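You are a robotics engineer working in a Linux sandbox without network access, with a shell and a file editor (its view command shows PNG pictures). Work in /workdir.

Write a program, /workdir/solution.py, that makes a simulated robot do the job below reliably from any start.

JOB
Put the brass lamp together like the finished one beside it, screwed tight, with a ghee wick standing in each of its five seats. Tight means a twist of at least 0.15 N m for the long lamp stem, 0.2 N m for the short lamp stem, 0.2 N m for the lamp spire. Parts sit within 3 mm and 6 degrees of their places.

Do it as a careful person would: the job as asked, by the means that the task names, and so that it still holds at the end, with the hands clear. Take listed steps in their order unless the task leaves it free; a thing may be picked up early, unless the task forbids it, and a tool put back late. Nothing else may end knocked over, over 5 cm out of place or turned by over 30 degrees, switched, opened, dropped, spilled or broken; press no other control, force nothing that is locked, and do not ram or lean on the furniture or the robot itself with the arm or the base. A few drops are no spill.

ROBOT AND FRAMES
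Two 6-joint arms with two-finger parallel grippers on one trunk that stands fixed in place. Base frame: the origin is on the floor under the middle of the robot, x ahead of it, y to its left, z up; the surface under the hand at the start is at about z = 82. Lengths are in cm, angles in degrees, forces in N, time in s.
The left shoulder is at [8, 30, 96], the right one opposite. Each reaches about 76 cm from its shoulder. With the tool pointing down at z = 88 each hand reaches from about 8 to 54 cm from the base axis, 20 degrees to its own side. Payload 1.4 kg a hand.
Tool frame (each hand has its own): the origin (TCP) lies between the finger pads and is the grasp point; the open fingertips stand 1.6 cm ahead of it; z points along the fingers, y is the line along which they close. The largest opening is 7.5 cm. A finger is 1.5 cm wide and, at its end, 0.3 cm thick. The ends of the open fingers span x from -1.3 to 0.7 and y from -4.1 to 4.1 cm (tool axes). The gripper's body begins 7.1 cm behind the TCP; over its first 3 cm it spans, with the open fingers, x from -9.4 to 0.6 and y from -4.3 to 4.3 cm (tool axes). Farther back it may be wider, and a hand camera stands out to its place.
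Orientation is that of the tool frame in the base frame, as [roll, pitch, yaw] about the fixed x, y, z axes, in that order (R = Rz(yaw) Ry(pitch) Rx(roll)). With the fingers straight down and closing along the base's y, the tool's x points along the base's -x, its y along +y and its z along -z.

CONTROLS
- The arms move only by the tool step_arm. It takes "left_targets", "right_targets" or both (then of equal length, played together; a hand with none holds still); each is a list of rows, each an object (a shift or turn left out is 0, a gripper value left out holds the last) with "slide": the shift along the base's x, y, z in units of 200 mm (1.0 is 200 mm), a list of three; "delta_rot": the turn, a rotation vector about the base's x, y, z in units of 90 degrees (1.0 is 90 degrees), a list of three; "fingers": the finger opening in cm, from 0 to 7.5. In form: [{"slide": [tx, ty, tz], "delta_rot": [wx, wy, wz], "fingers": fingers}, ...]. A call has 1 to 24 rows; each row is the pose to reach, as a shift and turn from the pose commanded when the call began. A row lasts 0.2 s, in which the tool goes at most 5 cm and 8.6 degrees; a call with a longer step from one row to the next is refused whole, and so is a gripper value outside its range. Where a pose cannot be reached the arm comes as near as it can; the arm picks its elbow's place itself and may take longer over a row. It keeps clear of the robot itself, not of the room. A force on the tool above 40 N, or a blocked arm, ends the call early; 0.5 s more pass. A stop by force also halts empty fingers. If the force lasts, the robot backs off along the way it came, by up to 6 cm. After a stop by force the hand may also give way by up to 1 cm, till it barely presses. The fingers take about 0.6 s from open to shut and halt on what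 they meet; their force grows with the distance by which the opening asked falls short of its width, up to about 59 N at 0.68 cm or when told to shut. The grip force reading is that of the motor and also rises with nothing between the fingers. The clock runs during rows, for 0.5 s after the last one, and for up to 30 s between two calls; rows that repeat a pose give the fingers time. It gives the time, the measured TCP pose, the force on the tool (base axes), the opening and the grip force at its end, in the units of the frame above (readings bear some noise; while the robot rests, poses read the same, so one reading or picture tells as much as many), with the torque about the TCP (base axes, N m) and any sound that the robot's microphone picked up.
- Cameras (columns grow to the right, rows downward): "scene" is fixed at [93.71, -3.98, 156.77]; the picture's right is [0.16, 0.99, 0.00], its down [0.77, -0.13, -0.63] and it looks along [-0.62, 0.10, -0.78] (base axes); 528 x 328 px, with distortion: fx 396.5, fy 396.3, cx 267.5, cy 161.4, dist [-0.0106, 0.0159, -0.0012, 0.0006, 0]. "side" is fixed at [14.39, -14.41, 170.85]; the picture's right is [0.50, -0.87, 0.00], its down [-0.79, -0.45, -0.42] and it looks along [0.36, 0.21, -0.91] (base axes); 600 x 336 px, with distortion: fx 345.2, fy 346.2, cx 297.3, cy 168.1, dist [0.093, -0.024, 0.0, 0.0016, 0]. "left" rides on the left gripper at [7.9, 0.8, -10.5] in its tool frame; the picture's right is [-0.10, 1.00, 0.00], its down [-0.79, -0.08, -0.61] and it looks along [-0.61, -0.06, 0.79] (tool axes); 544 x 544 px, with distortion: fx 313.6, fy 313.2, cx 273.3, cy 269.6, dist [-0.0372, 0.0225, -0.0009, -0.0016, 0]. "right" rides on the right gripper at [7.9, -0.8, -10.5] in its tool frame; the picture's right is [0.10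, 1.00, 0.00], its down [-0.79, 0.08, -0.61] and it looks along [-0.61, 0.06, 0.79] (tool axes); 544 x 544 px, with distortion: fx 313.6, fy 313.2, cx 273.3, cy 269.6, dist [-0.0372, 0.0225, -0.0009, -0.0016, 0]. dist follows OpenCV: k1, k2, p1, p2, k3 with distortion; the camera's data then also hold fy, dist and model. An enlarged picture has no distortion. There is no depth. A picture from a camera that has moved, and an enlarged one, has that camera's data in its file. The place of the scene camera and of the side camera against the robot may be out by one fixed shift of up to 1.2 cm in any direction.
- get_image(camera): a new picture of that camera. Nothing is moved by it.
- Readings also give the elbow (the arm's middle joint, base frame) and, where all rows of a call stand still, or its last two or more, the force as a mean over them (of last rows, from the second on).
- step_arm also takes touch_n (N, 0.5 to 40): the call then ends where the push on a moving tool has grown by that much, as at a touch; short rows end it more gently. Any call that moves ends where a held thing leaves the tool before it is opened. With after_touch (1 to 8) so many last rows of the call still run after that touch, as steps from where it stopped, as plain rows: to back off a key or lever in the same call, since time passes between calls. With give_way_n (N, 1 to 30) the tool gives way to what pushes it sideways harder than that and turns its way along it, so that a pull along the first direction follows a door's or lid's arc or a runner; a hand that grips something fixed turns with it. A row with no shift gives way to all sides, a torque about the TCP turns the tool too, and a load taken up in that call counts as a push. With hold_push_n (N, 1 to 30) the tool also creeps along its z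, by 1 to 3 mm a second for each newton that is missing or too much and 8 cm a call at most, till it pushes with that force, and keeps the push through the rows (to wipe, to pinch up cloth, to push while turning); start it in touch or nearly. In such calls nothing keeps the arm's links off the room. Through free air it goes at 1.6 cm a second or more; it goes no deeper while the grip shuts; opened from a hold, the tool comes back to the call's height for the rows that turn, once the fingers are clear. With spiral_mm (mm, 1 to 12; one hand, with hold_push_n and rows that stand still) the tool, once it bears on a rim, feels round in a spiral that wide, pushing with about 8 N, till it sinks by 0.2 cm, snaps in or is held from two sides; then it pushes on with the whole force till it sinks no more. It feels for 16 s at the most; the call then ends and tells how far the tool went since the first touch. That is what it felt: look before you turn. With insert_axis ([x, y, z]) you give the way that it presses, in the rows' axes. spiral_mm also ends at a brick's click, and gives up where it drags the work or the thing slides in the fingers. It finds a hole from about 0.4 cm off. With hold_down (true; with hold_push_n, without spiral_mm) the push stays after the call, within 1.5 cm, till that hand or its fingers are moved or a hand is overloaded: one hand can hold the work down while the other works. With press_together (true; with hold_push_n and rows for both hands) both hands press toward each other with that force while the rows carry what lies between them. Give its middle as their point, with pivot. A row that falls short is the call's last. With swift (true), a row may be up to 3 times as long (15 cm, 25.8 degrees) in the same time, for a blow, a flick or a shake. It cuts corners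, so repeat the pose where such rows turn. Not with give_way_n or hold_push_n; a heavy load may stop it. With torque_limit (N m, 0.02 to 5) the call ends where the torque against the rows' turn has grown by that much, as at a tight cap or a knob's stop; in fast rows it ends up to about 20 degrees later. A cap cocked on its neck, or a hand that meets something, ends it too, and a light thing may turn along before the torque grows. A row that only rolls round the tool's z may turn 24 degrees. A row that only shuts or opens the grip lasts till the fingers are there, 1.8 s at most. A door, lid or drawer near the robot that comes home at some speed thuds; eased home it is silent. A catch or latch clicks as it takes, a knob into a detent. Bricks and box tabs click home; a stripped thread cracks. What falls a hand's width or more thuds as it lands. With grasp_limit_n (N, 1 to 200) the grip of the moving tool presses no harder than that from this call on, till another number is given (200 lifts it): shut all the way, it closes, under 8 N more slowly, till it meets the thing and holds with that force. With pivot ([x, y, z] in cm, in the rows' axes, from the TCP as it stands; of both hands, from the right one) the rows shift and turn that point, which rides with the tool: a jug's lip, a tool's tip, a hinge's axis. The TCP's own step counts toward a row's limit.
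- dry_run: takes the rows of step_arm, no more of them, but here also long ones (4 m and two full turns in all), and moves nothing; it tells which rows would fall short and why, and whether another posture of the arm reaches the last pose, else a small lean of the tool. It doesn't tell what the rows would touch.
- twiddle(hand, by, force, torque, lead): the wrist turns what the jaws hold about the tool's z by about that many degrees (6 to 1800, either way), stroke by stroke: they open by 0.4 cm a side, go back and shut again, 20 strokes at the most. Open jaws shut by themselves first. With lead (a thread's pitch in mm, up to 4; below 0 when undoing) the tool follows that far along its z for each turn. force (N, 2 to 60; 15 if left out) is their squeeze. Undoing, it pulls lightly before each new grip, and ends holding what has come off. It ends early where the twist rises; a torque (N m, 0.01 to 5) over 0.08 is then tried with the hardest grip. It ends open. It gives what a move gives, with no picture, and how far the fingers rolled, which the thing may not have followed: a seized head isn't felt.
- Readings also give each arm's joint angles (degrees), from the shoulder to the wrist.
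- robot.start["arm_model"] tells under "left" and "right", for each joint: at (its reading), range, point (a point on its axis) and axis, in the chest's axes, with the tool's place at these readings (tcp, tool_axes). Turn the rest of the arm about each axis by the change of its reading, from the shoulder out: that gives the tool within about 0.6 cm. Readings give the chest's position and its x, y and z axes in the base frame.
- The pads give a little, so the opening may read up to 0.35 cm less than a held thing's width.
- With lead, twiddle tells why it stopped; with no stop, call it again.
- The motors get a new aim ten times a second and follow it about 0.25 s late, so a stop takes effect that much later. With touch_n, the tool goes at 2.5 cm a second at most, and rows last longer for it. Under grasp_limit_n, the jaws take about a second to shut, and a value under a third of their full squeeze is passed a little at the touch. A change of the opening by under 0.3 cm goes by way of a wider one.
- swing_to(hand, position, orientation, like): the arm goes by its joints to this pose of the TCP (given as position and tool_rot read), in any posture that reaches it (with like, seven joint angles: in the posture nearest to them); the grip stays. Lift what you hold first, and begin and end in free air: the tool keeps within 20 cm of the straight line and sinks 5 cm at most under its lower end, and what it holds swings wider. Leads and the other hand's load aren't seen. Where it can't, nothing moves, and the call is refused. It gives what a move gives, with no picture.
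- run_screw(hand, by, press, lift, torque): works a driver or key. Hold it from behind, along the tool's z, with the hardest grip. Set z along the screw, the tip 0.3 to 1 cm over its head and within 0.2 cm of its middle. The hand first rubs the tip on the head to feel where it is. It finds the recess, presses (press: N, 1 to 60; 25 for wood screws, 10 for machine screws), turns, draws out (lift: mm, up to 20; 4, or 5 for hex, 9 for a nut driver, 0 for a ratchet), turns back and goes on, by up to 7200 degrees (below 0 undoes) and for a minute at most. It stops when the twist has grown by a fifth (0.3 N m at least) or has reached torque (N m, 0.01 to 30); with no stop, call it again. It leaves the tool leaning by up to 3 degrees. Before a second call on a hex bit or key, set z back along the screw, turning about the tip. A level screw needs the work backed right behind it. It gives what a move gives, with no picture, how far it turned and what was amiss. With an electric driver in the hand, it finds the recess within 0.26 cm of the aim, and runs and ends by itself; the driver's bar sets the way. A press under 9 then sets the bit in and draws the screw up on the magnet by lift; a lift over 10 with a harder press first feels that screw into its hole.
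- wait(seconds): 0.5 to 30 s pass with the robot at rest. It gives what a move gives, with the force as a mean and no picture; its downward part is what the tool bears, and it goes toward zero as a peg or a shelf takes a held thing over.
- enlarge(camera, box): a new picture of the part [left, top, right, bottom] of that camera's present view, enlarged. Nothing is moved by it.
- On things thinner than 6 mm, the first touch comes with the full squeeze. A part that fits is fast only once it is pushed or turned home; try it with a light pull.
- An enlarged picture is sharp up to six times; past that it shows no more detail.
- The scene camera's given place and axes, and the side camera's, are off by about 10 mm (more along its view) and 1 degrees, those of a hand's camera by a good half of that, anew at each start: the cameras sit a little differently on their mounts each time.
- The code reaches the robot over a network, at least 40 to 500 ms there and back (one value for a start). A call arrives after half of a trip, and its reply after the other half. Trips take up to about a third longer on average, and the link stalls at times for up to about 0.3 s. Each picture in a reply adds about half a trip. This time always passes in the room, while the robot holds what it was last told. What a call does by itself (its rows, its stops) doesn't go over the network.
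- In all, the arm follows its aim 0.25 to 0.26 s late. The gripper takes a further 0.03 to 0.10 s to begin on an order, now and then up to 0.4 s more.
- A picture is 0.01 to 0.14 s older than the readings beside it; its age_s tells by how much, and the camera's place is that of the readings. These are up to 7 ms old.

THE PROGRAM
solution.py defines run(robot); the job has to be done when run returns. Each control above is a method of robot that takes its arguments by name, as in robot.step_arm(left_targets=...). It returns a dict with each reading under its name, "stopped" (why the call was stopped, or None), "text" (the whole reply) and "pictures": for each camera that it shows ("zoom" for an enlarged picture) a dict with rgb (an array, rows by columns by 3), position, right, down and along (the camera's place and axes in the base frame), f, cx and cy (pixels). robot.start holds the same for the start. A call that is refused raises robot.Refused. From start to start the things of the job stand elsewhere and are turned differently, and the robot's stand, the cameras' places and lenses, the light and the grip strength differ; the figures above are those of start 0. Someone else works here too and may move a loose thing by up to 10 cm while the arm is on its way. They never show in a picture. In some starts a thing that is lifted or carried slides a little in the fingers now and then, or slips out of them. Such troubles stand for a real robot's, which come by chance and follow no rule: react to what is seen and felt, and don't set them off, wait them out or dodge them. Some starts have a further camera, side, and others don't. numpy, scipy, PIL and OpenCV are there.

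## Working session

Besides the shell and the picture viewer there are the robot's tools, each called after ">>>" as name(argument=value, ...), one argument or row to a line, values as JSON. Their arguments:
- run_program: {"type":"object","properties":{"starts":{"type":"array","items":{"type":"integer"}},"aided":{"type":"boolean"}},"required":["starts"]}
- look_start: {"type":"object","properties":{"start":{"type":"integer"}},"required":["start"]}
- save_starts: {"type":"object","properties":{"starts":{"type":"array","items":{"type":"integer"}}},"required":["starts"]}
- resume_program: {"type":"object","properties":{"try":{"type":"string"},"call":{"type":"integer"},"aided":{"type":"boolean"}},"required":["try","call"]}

Start 0 reads:
time: 0.0
left_position: [39.7, 29.95, 88.3]
left_tool_rot: [179.6, 0.2, 179.3]
left_contact_force: [0.2, -0.6, 0.0]
left_moment: [0.04, -0.01, 0.02]
left_width: 7.48
left_grasp_force: 0.1
left_joint angles: [0.3, 26.7, 0.0, 93.8, 59.3, 90.4, -0.4]
left_elbow: [20.02, 29.75, 119.61]
right_position: [39.51, -30.15, 88.41]
right_tool_rot: [-179.6, -0.5, -179.5]
right_contact_force: [0.1, 0.5, 0.2]
right_moment: [-0.06, 0.01, 0.03]
right_width: 7.49
right_grasp_force: 0.0
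right_joint angles: [0.0, 26.8, 0.0, 93.5, 60.2, 90.4, -0.4]
right_elbow: [20.04, -29.85, 119.99]
chest position: [-0.01, 0.01, 96.0]
chest axes: [[1.0, 0.0, 0.0], [0.0, 1.0, 0.0], [0.0, 0.0, 1.0]]
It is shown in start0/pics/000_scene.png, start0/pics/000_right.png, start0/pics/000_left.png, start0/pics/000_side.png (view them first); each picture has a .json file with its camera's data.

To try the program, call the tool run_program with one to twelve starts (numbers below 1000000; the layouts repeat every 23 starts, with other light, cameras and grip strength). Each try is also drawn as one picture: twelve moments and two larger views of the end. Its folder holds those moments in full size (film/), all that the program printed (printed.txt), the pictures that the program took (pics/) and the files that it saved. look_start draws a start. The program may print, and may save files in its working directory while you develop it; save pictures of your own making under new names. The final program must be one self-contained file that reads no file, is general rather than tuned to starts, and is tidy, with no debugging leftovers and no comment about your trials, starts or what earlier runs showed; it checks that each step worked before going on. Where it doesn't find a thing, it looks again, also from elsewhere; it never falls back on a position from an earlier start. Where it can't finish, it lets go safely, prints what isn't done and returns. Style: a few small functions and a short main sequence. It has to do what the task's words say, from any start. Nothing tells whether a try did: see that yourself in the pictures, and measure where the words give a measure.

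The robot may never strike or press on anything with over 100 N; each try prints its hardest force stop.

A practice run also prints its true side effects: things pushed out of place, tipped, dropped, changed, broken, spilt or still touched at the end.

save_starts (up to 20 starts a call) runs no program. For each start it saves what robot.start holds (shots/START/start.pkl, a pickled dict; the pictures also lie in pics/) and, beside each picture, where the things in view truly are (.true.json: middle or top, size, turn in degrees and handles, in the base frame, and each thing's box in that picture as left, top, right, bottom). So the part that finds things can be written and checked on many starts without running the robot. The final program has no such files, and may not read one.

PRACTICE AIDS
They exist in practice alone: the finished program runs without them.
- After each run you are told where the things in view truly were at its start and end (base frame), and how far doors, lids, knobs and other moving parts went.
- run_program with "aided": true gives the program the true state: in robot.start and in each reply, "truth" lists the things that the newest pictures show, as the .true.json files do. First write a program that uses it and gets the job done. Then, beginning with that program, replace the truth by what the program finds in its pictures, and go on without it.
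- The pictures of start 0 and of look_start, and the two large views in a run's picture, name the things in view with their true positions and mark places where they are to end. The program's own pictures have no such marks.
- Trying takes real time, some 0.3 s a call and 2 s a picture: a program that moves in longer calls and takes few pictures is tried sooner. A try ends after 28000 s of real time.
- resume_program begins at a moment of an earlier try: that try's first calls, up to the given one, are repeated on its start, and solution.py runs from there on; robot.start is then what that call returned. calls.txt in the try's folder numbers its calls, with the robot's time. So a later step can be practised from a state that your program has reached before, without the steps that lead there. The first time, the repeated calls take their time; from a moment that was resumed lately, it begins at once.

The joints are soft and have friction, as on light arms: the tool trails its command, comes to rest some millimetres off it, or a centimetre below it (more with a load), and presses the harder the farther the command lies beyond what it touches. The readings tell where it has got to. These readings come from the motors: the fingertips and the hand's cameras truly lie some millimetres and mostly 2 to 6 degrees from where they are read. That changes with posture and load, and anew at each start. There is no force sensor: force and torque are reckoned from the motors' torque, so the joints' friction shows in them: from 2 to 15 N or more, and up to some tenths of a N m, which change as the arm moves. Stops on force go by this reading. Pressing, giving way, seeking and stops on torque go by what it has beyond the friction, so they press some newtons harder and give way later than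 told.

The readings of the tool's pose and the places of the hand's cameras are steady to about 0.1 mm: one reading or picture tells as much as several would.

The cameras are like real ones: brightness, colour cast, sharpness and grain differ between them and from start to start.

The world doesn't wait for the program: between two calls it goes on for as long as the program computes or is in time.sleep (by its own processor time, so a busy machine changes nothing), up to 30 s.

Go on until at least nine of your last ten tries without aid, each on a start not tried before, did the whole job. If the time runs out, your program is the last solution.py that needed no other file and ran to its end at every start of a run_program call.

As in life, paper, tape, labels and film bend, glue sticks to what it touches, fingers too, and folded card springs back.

```bash
cd /workdir; ls -laR . | head -50; cat start0/pics/*.json; nproc; free -g; python3 -c "import cv2, scipy, numpy; print(cv2.__version__, scipy.__version__, numpy.__version__)"; python3 --version
```

```text
.:
total 16
drwxr-xr-x  4 agent agent 4096 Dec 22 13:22 .
drwxr-xr-x 22 root  root  4096 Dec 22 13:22 ..
drwxr-xr-x  2 agent agent 4096 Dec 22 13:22 pics
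drwxr-xr-x  3 agent agent 4096 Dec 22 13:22 start0

./pics:
total 8
drwxr-xr-x 2 agent agent 4096 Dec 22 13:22 .
drwxr-xr-x 4 agent agent 4096 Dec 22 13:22 ..

./start0:
total 12
drwxr-xr-x 3 agent agent 4096 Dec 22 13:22 .
drwxr-xr-x 4 agent agent 4096 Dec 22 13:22 ..
drwxr-xr-x 2 agent agent 4096 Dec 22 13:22 pics

./start0/pics:
total 1376
drwxr-xr-x 2 agent agent   4096 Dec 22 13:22 .
drwxr-xr-x 3 agent agent   4096 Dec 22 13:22 ..
-rw-r--r-- 1 agent agent    275 Jan  1  1970 000_left.json
-rw-r--r-- 1 agent agent 402888 Jan  1  1970 000_left.png
-rw-r--r-- 1 agent agent    275 Jan  1  1970 000_right.json
-rw-r--r-- 1 agent agent 371201 Jan  1  1970 000_right.png
-rw-r--r-- 1 agent agent    272 Jan  1  1970 000_scene.json
-rw-r--r-- 1 agent agent 276695 Jan  1  1970 000_scene.png
-rw-r--r-- 1 agent agent    267 Jan  1  1970 000_side.json
-rw-r--r-- 1 agent agent 325670 Jan  1  1970 000_side.png
{"position": [31.8, 30.78, 98.76], "right": [0.1111, 0.9938, 0.0061], "down": [0.7833, -0.0914, 0.6148], "along": [0.6115, -0.0635, -0.7886], "f": 313.6, "cx": 273.3, "cy": 269.6, "fy": 313.2, "dist": [-0.0372, 0.0225, -0.0009, -0.0016, 0], "model": "radial", "age_s": 0.081}{"position": [31.64, -30.84, 98.99], "right": [-0.1045, 0.9945, -0.0079], "down": [0.7909, 0.0879, 0.6056], "along": [0.603, 0.057, -0.7957], "f": 313.6, "cx": 273.3, "cy": 269.6, "fy": 313.2, "dist": [-0.0372, 0.0225, -0.0009, -0.0016, 0], "model": "radial", "age_s": 0.092}{"position": [93.71, -3.98, 156.77], "right": [0.1617, 0.9868, 0.0], "down": [0.7694, -0.1261, -0.6263], "along": [-0.618, 0.1013, -0.7796], "f": 396.5, "cx": 267.5, "cy": 161.4, "fy": 396.3, "dist": [-0.0106, 0.0159, -0.0012, 0.0006, 0], "model": "radial", "age_s": 0.09}{"position": [14.39, -14.41, 170.85], "right": [0.4969, -0.8678, 0.0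], "down": [-0.7888, -0.4516, -0.4169], "along": [0.3618, 0.2071, -0.909], "f": 345.2, "cx": 297.3, "cy": 168.1, "fy": 346.2, "dist": [0.093, -0.024, 0.0, 0.0016, 0], "model": "radial", "age_s": 0.1}2
               total        used        free      shared  buff/cache   available
Mem:               3           0           3           0           0           3
Swap:              0           0           0
4.12.0 1.16.1 2.3.5
Python 3.13.15
```

View /workdir/start0/pics/000_scene.png

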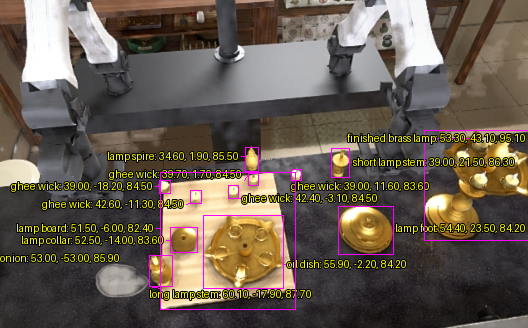

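View /workdir/start0/pics/000_side.png

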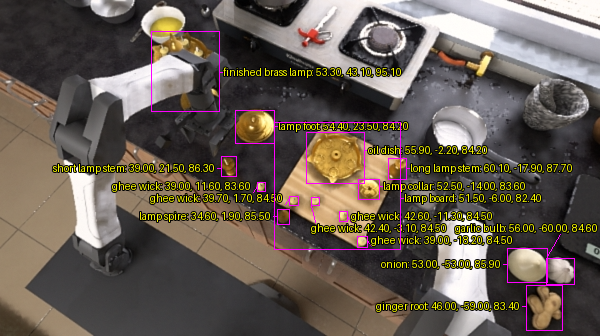

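View /workdir/start0/pics/000_left.png

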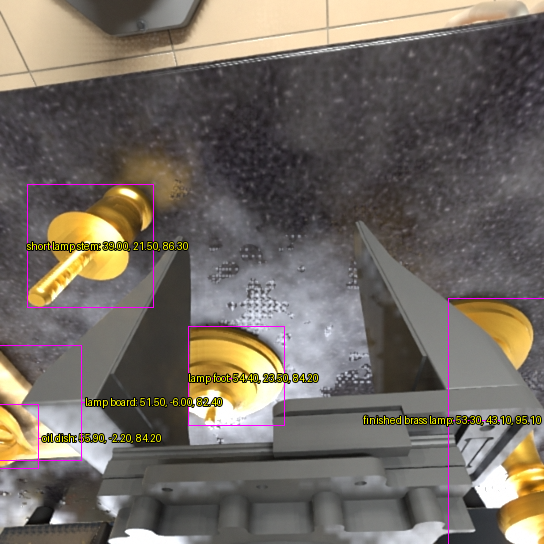

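View /workdir/start0/pics/000_right.png

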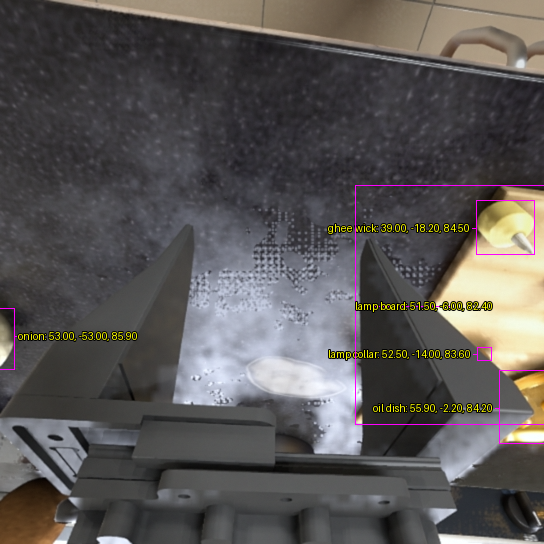

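>>> save_starts(
  starts=[0,1,2,3,4,5,6,7,8,9,10,11],
)

```text
shots/0: start.pkl, pics/000_scene.true.json, pics/000_right.true.json, pics/000_left.true.json, pics/000_side.true.json
shots/1: start.pkl, pics/000_scene.true.json, pics/000_right.true.json, pics/000_left.true.json, pics/000_side.true.json
shots/2: start.pkl, pics/000_scene.true.json, pics/000_right.true.json, pics/000_left.true.json, pics/000_side.true.json
shots/3: start.pkl, pics/000_scene.true.json, pics/000_right.true.json, pics/000_left.true.json, pics/000_side.true.json
shots/4: start.pkl, pics/000_scene.true.json, pics/000_right.true.json, pics/000_left.true.json, pics/000_side.true.json
shots/5: start.pkl, pics/000_scene.true.json, pics/000_right.true.json, pics/000_left.true.json, pics/000_side.true.json
shots/6: start.pkl, pics/000_scene.true.json, pics/000_right.true.json, pics/000_left.true.json, pics/000_side.true.json
shots/7: start.pkl, pics/000_scene.true.json, pics/000_right.true.json, pics/000_left.true.json, pics/000_side.true.json
shots/8: start.pkl, pics/000_scene.true.json, pics/000_right.true.json, pics/000_left.true.json, pics/000_side.true.json
shots/9: start.pkl, pics/000_scene.true.json, pics/000_right.true.json, pics/000_left.true.json, pics/000_side.true.json
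shots/10: start.pkl, pics/000_scene.true.json, pics/000_right.true.json, pics/000_left.true.json, pics/000_side.true.json
shots/11: start.pkl, pics/000_scene.true.json, pics/000_right.true.json, pics/000_left.true.json, pics/000_side.true.json
```

>>> look_start(
  start=1,
)

```text
time: 0.0
left_position: [39.57, 30.36, 88.95]
left_tool_rot: [179.5, -0.3, -180.0]
left_contact_force: [-0.6, -0.5, -0.5]
left_moment: [0.0, -0.03, -0.03]
left_width: 7.5
left_grasp_force: 0.0
left_joint angles: [-0.3, 26.4, 0.0, 92.7, 61.1, 90.5, -0.4]
left_elbow: [19.6, 30.05, 119.56]
right_position: [39.77, -30.3, 88.39]
right_tool_rot: [-179.5, 0.2, -179.8]
right_contact_force: [-0.2, 0.6, 1.0]
right_moment: [-0.02, -0.01, 0.0]
right_width: 7.48
right_grasp_force: 0.0
right_joint angles: [-0.2, 26.8, 0.0, 93.4, 59.6, 90.5, -0.4]
right_elbow: [19.83, -29.99, 119.62]
chest position: [-0.01, 0.0, 96.0]
chest axes: [[1.0, 0.0, 0.0], [0.0, 1.0, 0.0], [0.0, 0.0, 1.0]]
pictures: runs/002_start1/pics/000_scene.png, runs/002_start1/pics/000_right.png, runs/002_start1/pics/000_left.png, runs/002_start1/pics/000_side.png
```

>>> save_starts(
  starts=[12,13,14,15,16,17,18,19,20,21,22],
)

```text
shots/12: start.pkl, pics/000_scene.true.json, pics/000_right.true.json, pics/000_left.true.json, pics/000_side.true.json
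shots/13: start.pkl, pics/000_scene.true.json, pics/000_right.true.json, pics/000_left.true.json, pics/000_side.true.json
shots/14: start.pkl, pics/000_scene.true.json, pics/000_right.true.json, pics/000_left.true.json, pics/000_side.true.json
shots/15: start.pkl, pics/000_scene.true.json, pics/000_right.true.json, pics/000_left.true.json, pics/000_side.true.json
shots/16: start.pkl, pics/000_scene.true.json, pics/000_right.true.json, pics/000_left.true.json, pics/000_side.true.json
shots/17: start.pkl, pics/000_scene.true.json, pics/000_right.true.json, pics/000_left.true.json, pics/000_side.true.json
shots/18: start.pkl, pics/000_scene.true.json, pics/000_right.true.json, pics/000_left.true.json, pics/000_side.true.json
shots/19: start.pkl, pics/000_scene.true.json, pics/000_right.true.json, pics/000_left.true.json, pics/000_side.true.json
shots/20: start.pkl, pics/000_scene.true.json, pics/000_right.true.json, pics/000_left.true.json, pics/000_side.true.json
shots/21: start.pkl, pics/000_scene.true.json, pics/000_right.true.json, pics/000_left.true.json, pics/000_side.true.json
shots/22: start.pkl, pics/000_scene.true.json, pics/000_right.true.json, pics/000_left.true.json, pics/000_side.true.json
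```

```bash
cd /workdir; ls -R shots/0; for f in shots/0/pics/*.true.json; do echo $f; cat $f; echo; done; python3 -c "
import pickle
d=pickle.load(open('shots/0/start.pkl','rb'))
for k,v in d.items():
    if k=='pictures':
        for c,p in v.items():
            print(c,{a:(b.shape if a=='rgb' else b) for a,b in p.items()})
    else: print(k,repr(v))
"
```

```text
shots/0:
pics
start.pkl

shots/0/pics:
000_left.json
000_left.png
000_left.true.json
000_right.json
000_right.png
000_right.true.json
000_scene.json
000_scene.png
000_scene.true.json
000_side.json
000_side.png
000_side.true.json
shots/0/pics/000_left.true.json
{"time_s": 0.0, "things": [{"name": "lamp foot", "centre": [54.4, 23.5, 84.2], "size": [11.2, 11.2, 4.4], "yaw": 71.0, "tilt": 0, "foot_top_z": [82.0, 86.4], "box": [188, 326, 284, 425]}, {"name": "lamp collar", "centre": [52.5, -14.0, 83.6], "size": [5.4, 5.4, 1.5], "yaw": -90.0, "tilt": 0, "foot_top_z": [82.9, 84.4]}, {"name": "oil dish", "centre": [55.9, -2.2, 84.2], "size": [15.8, 15.2, 2.6], "yaw": -70.0, "tilt": 0, "foot_top_z": [82.9, 85.5], "box": [-5, 404, 38, 468]}, {"name": "ghee wick", "centre": [39.0, 11.6, 83.6], "size": [2.2, 2.2, 3.3], "yaw": -46.0, "tilt": 0, "foot_top_z": [82.0, 85.3]}, {"name": "ghee wick", "centre": [39.7, 1.7, 84.5], "size": [2.2, 2.2, 3.3], "yaw": -69.0, "tilt": 0, "foot_top_z": [82.9, 86.2]}, {"name": "ghee wick", "centre": [42.4, -3.1, 84.5], "size": [2.2, 2.2, 3.3], "yaw": 118.0, "tilt": 0, "foot_top_z": [82.9, 86.2]}, {"name": "ghee wick", "centre": [42.6, -11.3, 84.5], "size": [2.2, 2.2, 3.3], "yaw": 125.0, "tilt": 0, "foot_top_z": [82.9, 86.2]}, {"name": "ghee wick", "centre": [39.0, -18.2, 84.5], "size": [2.2, 2.2, 3.3], "yaw": -35.0, "tilt": 0, "foot_top_z": [82.9, 86.2]}, {"name": "long lamp stem", "centre":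 [60.1, -17.9, 87.7], "size": [3.8, 3.8, 9.7], "yaw": 178.0, "tilt": 0, "foot_top_z": [82.9, 92.6]}, {"name": "short lamp stem", "centre": [39.0, 21.5, 86.3], "size": [3.6, 3.6, 8.6], "yaw": 31.0, "tilt": 0, "foot_top_z": [82.0, 90.6], "box": [27, 184, 153, 307]}, {"name": "lamp spire", "centre": [34.6, 1.9, 85.5], "size": [3.1, 3.1, 7.0], "yaw": -158.0, "tilt": 0, "foot_top_z": [82.0, 89.0]}, {"name": "finished brass lamp", "centre": [53.3, 43.1, 95.1], "size": [15.8, 15.2, 26.2], "yaw": -101.0, "tilt": 0, "foot_top_z": [82.0, 108.2], "box": [448, 298, 551, 548]}, {"name": "onion", "centre": [53.0, -53.0, 85.9], "size": [7.4, 7.4, 7.8], "yaw": -90.0, "tilt": 0, "foot_top_z": [82.0, 89.8]}, {"name": "lamp board", "centre": [51.5, -6.0, 82.4], "size": [25.0, 28.0, 0.9], "yaw": -90.0, "tilt": 0, "foot_top_z": [82.0, 82.9], "box": [-5, 345, 81, 460]}, {"name": "ginger root", "centre": [46.0, -59.0, 83.4], "size": [9.3, 6.6, 2.8], "yaw": -10.0, "tilt": 0, "foot_top_z": [82.0, 84.8]}, {"name": "garlic bulb", "centre": [56.0, -60.0, 84.6], "size": [5.6, 5.6, 5.1], "yaw": -50.0, "tilt": 0, "foot_top_z": [82.0, 87.1]}]}
shots/0/pics/000_right.true.json
{"time_s": 0.0, "things": [{"name": "lamp foot", "centre": [54.4, 23.5, 84.2], "size": [11.2, 11.2, 4.4], "yaw": 71.0, "tilt": 0, "foot_top_z": [82.0, 86.4]}, {"name": "lamp collar", "centre": [52.5, -14.0, 83.6], "size": [5.4, 5.4, 1.5], "yaw": -90.0, "tilt": 0, "foot_top_z": [82.9, 84.4], "box": [477, 347, 491, 360]}, {"name": "oil dish", "centre": [55.9, -2.2, 84.2], "size": [15.8, 15.2, 2.6], "yaw": -70.0, "tilt": 0, "foot_top_z": [82.9, 85.5], "box": [499, 370, 549, 443]}, {"name": "ghee wick", "centre": [39.0, 11.6, 83.6], "size": [2.2, 2.2, 3.3], "yaw": -46.0, "tilt": 0, "foot_top_z": [82.0, 85.3]}, {"name": "ghee wick", "centre":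 [39.7, 1.7, 84.5], "size": [2.2, 2.2, 3.3], "yaw": -69.0, "tilt": 0, "foot_top_z": [82.9, 86.2]}, {"name": "ghee wick", "centre": [42.4, -3.1, 84.5], "size": [2.2, 2.2, 3.3], "yaw": 118.0, "tilt": 0, "foot_top_z": [82.9, 86.2]}, {"name": "ghee wick", "centre": [42.6, -11.3, 84.5], "size": [2.2, 2.2, 3.3], "yaw": 125.0, "tilt": 0, "foot_top_z": [82.9, 86.2]}, {"name": "ghee wick", "centre": [39.0, -18.2, 84.5], "size": [2.2, 2.2, 3.3], "yaw": -35.0, "tilt": 0, "foot_top_z": [82.9, 86.2], "box": [476, 200, 534, 254]}, {"name": "long lamp stem", "centre": [60.1, -17.9, 87.7], "size": [3.8, 3.8, 9.7], "yaw": 178.0, "tilt": 0, "foot_top_z": [82.9, 92.6]}, {"name": "short lamp stem", "centre": [39.0, 21.5, 86.3], "size": [3.6, 3.6, 8.6], "yaw": 31.0, "tilt": 0, "foot_top_z": [82.0, 90.6]}, {"name": "lamp spire", "centre": [34.6, 1.9, 85.5], "size": [3.1, 3.1, 7.0], "yaw": -158.0, "tilt": 0, "foot_top_z": [82.0, 89.0]}, {"name": "finished brass lamp", "centre": [53.3, 43.1, 95.1], "size": [15.8, 15.2, 26.2], "yaw": -101.0, "tilt": 0, "foot_top_z": [82.0, 108.2]}, {"name": "onion", "centre": [53.0, -53.0, 85.9], "size": [7.4, 7.4, 7.8], "yaw": -90.0, "tilt": 0, "foot_top_z": [82.0, 89.8], "box": [-4, 308, 14, 369]}, {"name": "lamp board", "centre": [51.5, -6.0, 82.4], "size": [25.0, 28.0, 0.9], "yaw": -90.0, "tilt": 0, "foot_top_z": [82.0, 82.9], "box": [355, 185, 549, 424]}, {"name": "ginger root", "centre": [46.0, -59.0, 83.4], "size": [9.3, 6.6, 2.8], "yaw": -10.0, "tilt": 0, "foot_top_z": [82.0, 84.8]}, {"name": "garlic bulb", "centre": [56.0, -60.0, 84.6], "size": [5.6, 5.6, 5.1], "yaw": -50.0, "tilt": 0, "foot_top_z": [82.0, 87.1]}]}
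shots/0/pics/000_scene.true.json
{"time_s": 0.0, "things": [{"name": "lamp foot", "centre": [54.4, 23.5, 84.2], "size": [11.2, 11.2, 4.4], "yaw": 71.0, "tilt": 0, "foot_top_z": [82.0, 86.4], "box": [338, 206, 393, 254]}, {"name": "lamp collar", "centre": [52.5, -14.0, 83.6], "size": [5.4, 5.4, 1.5], "yaw": -90.0, "tilt": 0, "foot_top_z": [82.9, 84.4], "box": [170, 227, 197, 252]}, {"name": "oil dish", "centre": [55.9, -2.2, 84.2], "size": [15.8, 15.2, 2.6], "yaw": -70.0, "tilt": 0, "foot_top_z": [82.9, 85.5], "box": [203, 215, 283, 288]}, {"name": "ghee wick", "centre": [39.0, 11.6, 83.6], "size": [2.2, 2.2, 3.3], "yaw": -46.0, "tilt": 0, "foot_top_z": [82.0, 85.3], "box": [291, 169, 301, 180]}, {"name": "ghee wick", "centre": [39.7, 1.7, 84.5], "size": [2.2, 2.2, 3.3], "yaw": -69.0, "tilt": 0, "foot_top_z": [82.9, 86.2], "box": [248, 173, 258, 185]}, {"name": "ghee wick", "centre": [42.4, -3.1, 84.5], "size": [2.2, 2.2, 3.3], "yaw": 118.0, "tilt": 0, "foot_top_z": [82.9, 86.2], "box": [228, 185, 238, 198]}, {"name": "ghee wick", "centre": [42.6, -11.3, 84.5], "size": [2.2, 2.2, 3.3], "yaw": 125.0, "tilt": 0, "foot_top_z": [82.9, 86.2], "box": [190, 190, 201, 203]}, {"name": "ghee wick", "centre": [39.0, -18.2, 84.5], "size": [2.2, 2.2, 3.3], "yaw": -35.0, "tilt": 0, "foot_top_z": [82.9, 86.2], "box": [159, 180, 170, 193]}, {"name": "long lamp stem", "centre": [60.1, -17.9, 87.7], "size": [3.8, 3.8, 9.7], "yaw": 178.0, "tilt": 0, "foot_top_z": [82.9, 92.6], "box": [149, 255, 172, 286]}, {"name": "short lamp stem", "centre": [39.0, 21.5, 86.3], "size": [3.6, 3.6, 8.6], "yaw": 31.0, "tilt": 0, "foot_top_z": [82.0, 90.6], "box": [331, 148, 349, 177]}, {"name": "lamp spire", "centre": [34.6, 1.9, 85.5], "size": [3.1, 3.1, 7.0], "yaw": -158.0, "tilt": 0, "foot_top_z": [82.0,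 89.0], "box": [245, 147, 258, 171]}, {"name": "finished brass lamp", "centre": [53.3, 43.1, 95.1], "size": [15.8, 15.2, 26.2], "yaw": -101.0, "tilt": 0, "foot_top_z": [82.0, 108.2], "box": [424, 130, 530, 240]}, {"name": "onion", "centre": [53.0, -53.0, 85.9], "size": [7.4, 7.4, 7.8], "yaw": -90.0, "tilt": 0, "foot_top_z": [82.0, 89.8], "box": [-4, 252, -2, 268]}, {"name": "lamp board", "centre": [51.5, -6.0, 82.4], "size": [25.0, 28.0, 0.9], "yaw": -90.0, "tilt": 0, "foot_top_z": [82.0, 82.9], "box": [160, 172, 295, 309]}, {"name": "ginger root", "centre": [46.0, -59.0, 83.4], "size": [9.3, 6.6, 2.8], "yaw": -10.0, "tilt": 0, "foot_top_z": [82.0, 84.8]}, {"name": "garlic bulb", "centre": [56.0, -60.0, 84.6], "size": [5.6, 5.6, 5.1], "yaw": -50.0, "tilt": 0, "foot_top_z": [82.0, 87.1]}]}
shots/0/pics/000_side.true.json
{"time_s": 0.0, "things": [{"name": "lamp foot", "centre": [54.4, 23.5, 84.2], "size": [11.2, 11.2, 4.4], "yaw": 71.0, "tilt": 0, "foot_top_z": [82.0, 86.4], "box": [235, 110, 274, 143]}, {"name": "lamp collar", "centre": [52.5, -14.0, 83.6], "size": [5.4, 5.4, 1.5], "yaw": -90.0, "tilt": 0, "foot_top_z": [82.9, 84.4], "box": [358, 179, 379, 199]}, {"name": "oil dish", "centre": [55.9, -2.2, 84.2], "size": [15.8, 15.2, 2.6], "yaw": -70.0, "tilt": 0, "foot_top_z": [82.9, 85.5], "box": [306, 132, 364, 183]}, {"name": "ghee wick", "centre": [39.0, 11.6, 83.6], "size": [2.2, 2.2, 3.3], "yaw": -46.0, "tilt": 0, "foot_top_z": [82.0, 85.3], "box": [257, 182, 265, 191]}, {"name": "ghee wick", "centre": [39.7, 1.7, 84.5], "size": [2.2, 2.2, 3.3], "yaw": -69.0, "tilt": 0, "foot_top_z": [82.9, 86.2], "box": [289, 196, 298, 205]}, {"name": "ghee wick", "centre": [42.4, -3.1, 84.5], "size": [2.2, 2.2, 3.3], "yaw": 118.0, "tilt": 0, "foot_top_z": [82.9, 86.2], "box": [311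, 197, 319, 205]}, {"name": "ghee wick", "centre": [42.6, -11.3, 84.5], "size": [2.2, 2.2, 3.3], "yaw": 125.0, "tilt": 0, "foot_top_z": [82.9, 86.2], "box": [339, 211, 347, 221]}, {"name": "ghee wick", "centre": [39.0, -18.2, 84.5], "size": [2.2, 2.2, 3.3], "yaw": -35.0, "tilt": 0, "foot_top_z": [82.9, 86.2], "box": [357, 236, 367, 247]}, {"name": "long lamp stem", "centre": [60.1, -17.9, 87.7], "size": [3.8, 3.8, 9.7], "yaw": 178.0, "tilt": 0, "foot_top_z": [82.9, 92.6], "box": [388, 158, 406, 179]}, {"name": "short lamp stem", "centre": [39.0, 21.5, 86.3], "size": [3.6, 3.6, 8.6], "yaw": 31.0, "tilt": 0, "foot_top_z": [82.0, 90.6], "box": [221, 156, 236, 176]}, {"name": "lamp spire", "centre": [34.6, 1.9, 85.5], "size": [3.1, 3.1, 7.0], "yaw": -158.0, "tilt": 0, "foot_top_z": [82.0, 89.0], "box": [277, 209, 289, 224]}, {"name": "finished brass lamp", "centre": [53.3, 43.1, 95.1], "size": [15.8, 15.2, 26.2], "yaw": -101.0, "tilt": 0, "foot_top_z": [82.0, 108.2], "box": [151, 31, 219, 111]}, {"name": "onion", "centre": [53.0, -53.0, 85.9], "size": [7.4, 7.4, 7.8], "yaw": -90.0, "tilt": 0, "foot_top_z": [82.0, 89.8], "box": [507, 248, 547, 282]}, {"name": "lamp board", "centre": [51.5, -6.0, 82.4], "size": [25.0, 28.0, 0.9], "yaw": -90.0, "tilt": 0, "foot_top_z": [82.0, 82.9], "box": [274, 122, 400, 249]}, {"name": "ginger root", "centre": [46.0, -59.0, 83.4], "size": [9.3, 6.6, 2.8], "yaw": -10.0, "tilt": 0, "foot_top_z": [82.0, 84.8], "box": [526, 285, 562, 330]}, {"name": "garlic bulb", "centre": [56.0, -60.0, 84.6], "size": [5.6, 5.6, 5.1], "yaw": -50.0, "tilt": 0, "foot_top_z": [82.0, 87.1], "box": [546, 258, 574, 284]}]}
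stopped None
text 'time: 0.0\nleft_position: [39.7, 29.95, 88.3]\nleft_tool_rot: [179.6, 0.2, 179.3]\nleft_contact_force: [0.2, -0.6, 0.0]\nleft_moment: [0.04, -0.01, 0.02]\nleft_width: 7.48\nleft_grasp_force: 0.1\nleft_joint angles: [0.3, 26.7, 0.0, 93.8, 59.3, 90.4, -0.4]\nleft_elbow: [20.02, 29.75, 119.61]\nright_position: [39.51, -30.15, 88.41]\nright_tool_rot: [-179.6, -0.5, -179.5]\nright_contact_force: [0.1, 0.5, 0.2]\nright_moment: [-0.06, 0.01, 0.03]\nright_width: 7.49\nright_grasp_force: 0.0\nright_joint angles: [0.0, 26.8, 0.0, 93.5, 60.2, 90.4, -0.4]\nright_elbow: [20.04, -29.85, 119.99]\nchest position: [-0.01, 0.01, 96.0]\nchest axes: [[1.0, 0.0, 0.0], [0.0, 1.0, 0.0], [0.0, 0.0, 1.0]]'
time 0.0
left_position [39.7, 29.95, 88.3]
left_tool_rot [179.6, 0.2, 179.3]
left_contact_force [0.2, -0.6, 0.0]
left_moment [0.04, -0.01, 0.02]
left_width 7.48
left_grasp_force 0.1
left_joint angles [0.3, 26.7, 0.0, 93.8, 59.3, 90.4, -0.4]
left_elbow [20.02, 29.75, 119.61]
right_position [39.51, -30.15, 88.41]
right_tool_rot [-179.6, -0.5, -179.5]
right_contact_force [0.1, 0.5, 0.2]
right_moment [-0.06, 0.01, 0.03]
right_width 7.49
right_grasp_force 0.0
right_joint angles [0.0, 26.8, 0.0, 93.5, 60.2, 90.4, -0.4]
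right_elbow [20.04, -29.85, 119.99]
chest position [-0.01, 0.01, 96.0]
chest axes [[1.0, 0.0, 0.0], [0.0, 1.0, 0.0], [0.0, 0.0, 1.0]]
scene {'position': array([ 93.71,  -3.98, 156.77]), 'right': array([0.1617, 0.9868, 0.    ]), 'down': array([ 0.7694, -0.1261, -0.6263]), 'along': array([-0.618 ,  0.1013, -0.7796]), 'f': 396.5, 'cx': 267.5, 'cy': 161.4, 'fy': 396.3, 'dist': array([-0.0106,  0.0159, -0.0012,  0.0006,  0.    ]), 'model': 'radial', 'age_s': 0.09, 'rgb': (328, 528, 3)}
right {'position': array([ 31.64, -30.84,  98.99]), 'right': array([-0.1045,  0.9945, -0.0079]), 'down': array([0.7909, 0.0879, 0.6056]), 'along': array([ 0.603 ,  0.057 , -0.7957]), 'f': 313.6, 'cx': 273.3, 'cy': 269.6, 'fy': 313.2, 'dist': array([-0.0372,  0.0225, -0.0009, -0.0016,  0.    ]), 'model': 'radial', 'age_s': 0.092, 'rgb': (544, 544, 3)}
left {'position': array([31.8 , 30.78, 98.76]), 'right': array([0.1111, 0.9938, 0.0061]), 'down': array([ 0.7833, -0.0914,  0.6148]), 'along': array([ 0.6115, -0.0635, -0.7886]), 'f': 313.6, 'cx': 273.3, 'cy': 269.6, 'fy': 313.2, 'dist': array([-0.0372,  0.0225, -0.0009, -0.0016,  0.    ]), 'model': 'radial', 'age_s': 0.081, 'rgb': (544, 544, 3)}
side {'position': array([ 14.39, -14.41, 170.85]), 'right': array([ 0.4969, -0.8678,  0.    ]), 'down': array([-0.7888, -0.4516, -0.4169]), 'along': array([ 0.3618,  0.2071, -0.909 ]), 'f': 345.2, 'cx': 297.3, 'cy': 168.1, 'fy': 346.2, 'dist': array([ 0.093 , -0.024 ,  0.    ,  0.0016,  0.    ]), 'model': 'radial', 'age_s': 0.1, 'rgb': (336, 600, 3)}
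arm_model {'left': {'at': [0.31, 26.68, 0.0, 93.78, 59.34, 90.39, -0.43], 'range': [[-148.0, 173.0], [-88.0, 118.0], [0.0, 0.0], [2.0, 175.0], [-88.0, 88.0], [2.0, 178.0], [-118.0, 118.0]], 'point': [[6.0, 30.0, -4.09], [8.0, 29.99, 0.0], [8.0, 29.99, 0.0], [19.85, 29.92, 23.59], [44.01, 29.79, 16.34], [47.99, 29.77, 8.96], [44.05, 29.82, 5.41]], 'axis': [[0.0, 0.0, -1.0], [0.0055, 1.0, 0.0], [0.0, 0.0, 0.0], [0.0055, 1.0, 0.0], [0.0055, 1.0, 0.0], [1.0, -0.0055, 0.0036], [-0.0036, -0.0068, 1.0]], 'slides': [False, False, False, False, False, False, False], 'tcp': [39.7, 29.96, -7.7], 'tool_axes': [[-0.9999, 0.0129, -0.0035], [0.0129, 0.9999, 0.0068], [0.0036, 0.0068, -1.0]]}, 'right': {'at': [0.01, 26.81, 0.0, 93.46, 60.19, 90.45, -0.44], 'range': [[-148.0, 173.0], [-88.0, 118.0], [0.0, 0.0], [2.0, 175.0], [-88.0, 88.0], [2.0, 178.0], [-118.0, 118.0]], 'point': [[6.0, -30.0, -4.09], [8.0, -30.0, 0.0], [8.0, -30.0, 0.0], [19.91, -29.99, 23.56], [44.09, -29.99, 16.39], [47.98, -29.99, 8.96], [44.0, -30.02, 5.46]], 'axis': [[0.0, 0.0, 1.0], [-0.0002, 1.0, 0.0], [0.0, 0.0, 0.0], [-0.0002, 1.0, 0.0], [-0.0002, 1.0, 0.0], [-1.0, -0.0002, 0.0081], [-0.0081, -0.0078, -0.9999]], 'slides': [False, False, False, False, False, False, False], 'tcp': [39.5, -30.16, -7.6], 'tool_axes': [[-0.9999, -0.0079, 0.0081], [-0.0079, 0.9999, -0.0078], [-0.0081, -0.0078, -0.9999]]}}
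```

```bash
cd /workdir; cat > tab.py <<'E'
import json,glob,pickle
for s in range(23):
    T={}
    for f in glob.glob(f'shots/{s}/pics/*.true.json'):
        for t in json.load(open(f))['things']:
            T[(t['name'],tuple(t['centre']))]=t
    d=pickle.load(open(f'shots/{s}/start.pkl','rb'))
    print('== start',s,[(c,p['rgb'].shape[:2],list(map(float,p['position'])),p['f']) for c,p in d['pictures'].items()], d['left_position'],d['right_position'],d['chest position'])
    for k,t in T.items():
        if t['name'] in('onion','ginger root','garlic bulb') and s>2: continue
        print('   ',t['name'],t['centre'],t['size'],t['yaw'],t['tilt'],t['foot_top_z'])
E
python3 tab.py | head -150
```

```text
== start 0 [('scene', (328, 528), [93.71, -3.98, 156.77], 396.5), ('right', (544, 544), [31.64, -30.84, 98.99], 313.6), ('left', (544, 544), [31.8, 30.78, 98.76], 313.6), ('side', (336, 600), [14.39, -14.41, 170.85], 345.2)] [39.7, 29.95, 88.3] [39.51, -30.15, 88.41] [-0.01, 0.01, 96.0]
    lamp foot [54.4, 23.5, 84.2] [11.2, 11.2, 4.4] 71.0 0 [82.0, 86.4]
    lamp collar [52.5, -14.0, 83.6] [5.4, 5.4, 1.5] -90.0 0 [82.9, 84.4]
    oil dish [55.9, -2.2, 84.2] [15.8, 15.2, 2.6] -70.0 0 [82.9, 85.5]
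    ghee wick [39.0, 11.6, 83.6] [2.2, 2.2, 3.3] -46.0 0 [82.0, 85.3]
    ghee wick [39.7, 1.7, 84.5] [2.2, 2.2, 3.3] -69.0 0 [82.9, 86.2]
    ghee wick [42.4, -3.1, 84.5] [2.2, 2.2, 3.3] 118.0 0 [82.9, 86.2]
    ghee wick [42.6, -11.3, 84.5] [2.2, 2.2, 3.3] 125.0 0 [82.9, 86.2]
    ghee wick [39.0, -18.2, 84.5] [2.2, 2.2, 3.3] -35.0 0 [82.9, 86.2]
    long lamp stem [60.1, -17.9, 87.7] [3.8, 3.8, 9.7] 178.0 0 [82.9, 92.6]
    short lamp stem [39.0, 21.5, 86.3] [3.6, 3.6, 8.6] 31.0 0 [82.0, 90.6]
    lamp spire [34.6, 1.9, 85.5] [3.1, 3.1, 7.0] -158.0 0 [82.0, 89.0]
    finished brass lamp [53.3, 43.1, 95.1] [15.8, 15.2, 26.2] -101.0 0 [82.0, 108.2]
    onion [53.0, -53.0, 85.9] [7.4, 7.4, 7.8] -90.0 0 [82.0, 89.8]
    lamp board [51.5, -6.0, 82.4] [25.0, 28.0, 0.9] -90.0 0 [82.0, 82.9]
    ginger root [46.0, -59.0, 83.4] [9.3, 6.6, 2.8] -10.0 0 [82.0, 84.8]
    garlic bulb [56.0, -60.0, 84.6] [5.6, 5.6, 5.1] -50.0 0 [82.0, 87.1]
== start 1 [('scene', (328, 528), [79.2, -32.62, 151.46], 386.2), ('right', (544, 544), [31.75, -30.93, 98.9], 313.6), ('left', (544, 544), [31.71, 31.17, 99.51], 313.6), ('side', (336, 600), [4.69, 3.08, 173.71], 406.3)] [39.57, 30.36, 88.95] [39.77, -30.3, 88.39] [-0.01, 0.0, 96.0]
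    lamp foot [43.1, 27.1, 84.2] [11.2, 11.2, 4.4] 31.0 0 [82.0, 86.4]
    lamp collar [42.5, -9.0, 83.6] [5.4, 5.4, 1.5] -90.0 0 [82.9, 84.4]
    oil dish [45.9, 2.8, 84.2] [15.8, 15.2, 2.6] -70.0 0 [82.9, 85.5]
    ghee wick [31.6, 8.0, 84.5] [2.2, 2.2, 3.3] -125.0 0 [82.9, 86.2]
    ghee wick [30.0, 4.0, 84.5] [2.2, 2.2, 3.3] -90.0 0 [82.9, 86.2]
    ghee wick [24.4, -0.9, 82.8] [2.2, 2.2, 3.3] -70.0 117 [80.7, 84.9]
    ghee wick [32.2, -7.2, 84.5] [2.2, 2.2, 3.3] -117.0 0 [82.9, 86.2]
    ghee wick [42.9, -17.5, 83.6] [2.2, 2.2, 3.3] -73.0 0 [82.0, 85.3]
    long lamp stem [51.5, -9.8, 87.7] [3.8, 3.8, 9.7] -90.0 0 [82.9, 92.6]
    short lamp stem [23.8, 6.2, 86.3] [3.6, 3.6, 8.6] -31.0 0 [82.0, 90.6]
    lamp spire [29.2, 16.9, 85.5] [3.1, 3.1, 7.0] 87.0 0 [82.0, 89.0]
    onion [43.0, -48.0, 85.9] [7.4, 7.4, 7.8] -90.0 0 [82.0, 89.8]
    finished brass lamp [41.7, 50.0, 95.1] [15.8, 15.2, 26.2] -65.0 0 [82.0, 108.2]
    ginger root [36.0, -54.0, 83.4] [9.3, 6.6, 2.8] -10.0 0 [82.0, 84.8]
    milk pan [65.0, -29.0, 86.9] [28.8, 14.5, 9.8] -110.0 0 [82.0, 91.8]Traceback (most recent call last):
  File "/workdir/tab.py", line 11, in <module>
    print('   ',t['name'],t['centre'],t['size'],t['yaw'],t['tilt'],t['foot_top_z'])
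                                      ~^^^^^^^^
KeyError: 'size'
```

```bash
cd /workdir; python3 -c "
from PIL import Image
import os
W=Image.new('RGB',(640*3,400*4))
for s in range(12):
    im=Image.open(f'shots/{s}/pics/000_scene.png'); W.paste(im,((s%3)*640,(s//3)*400))
W.save('pics/m_scene.png')
"
```

```text
(no output)
```

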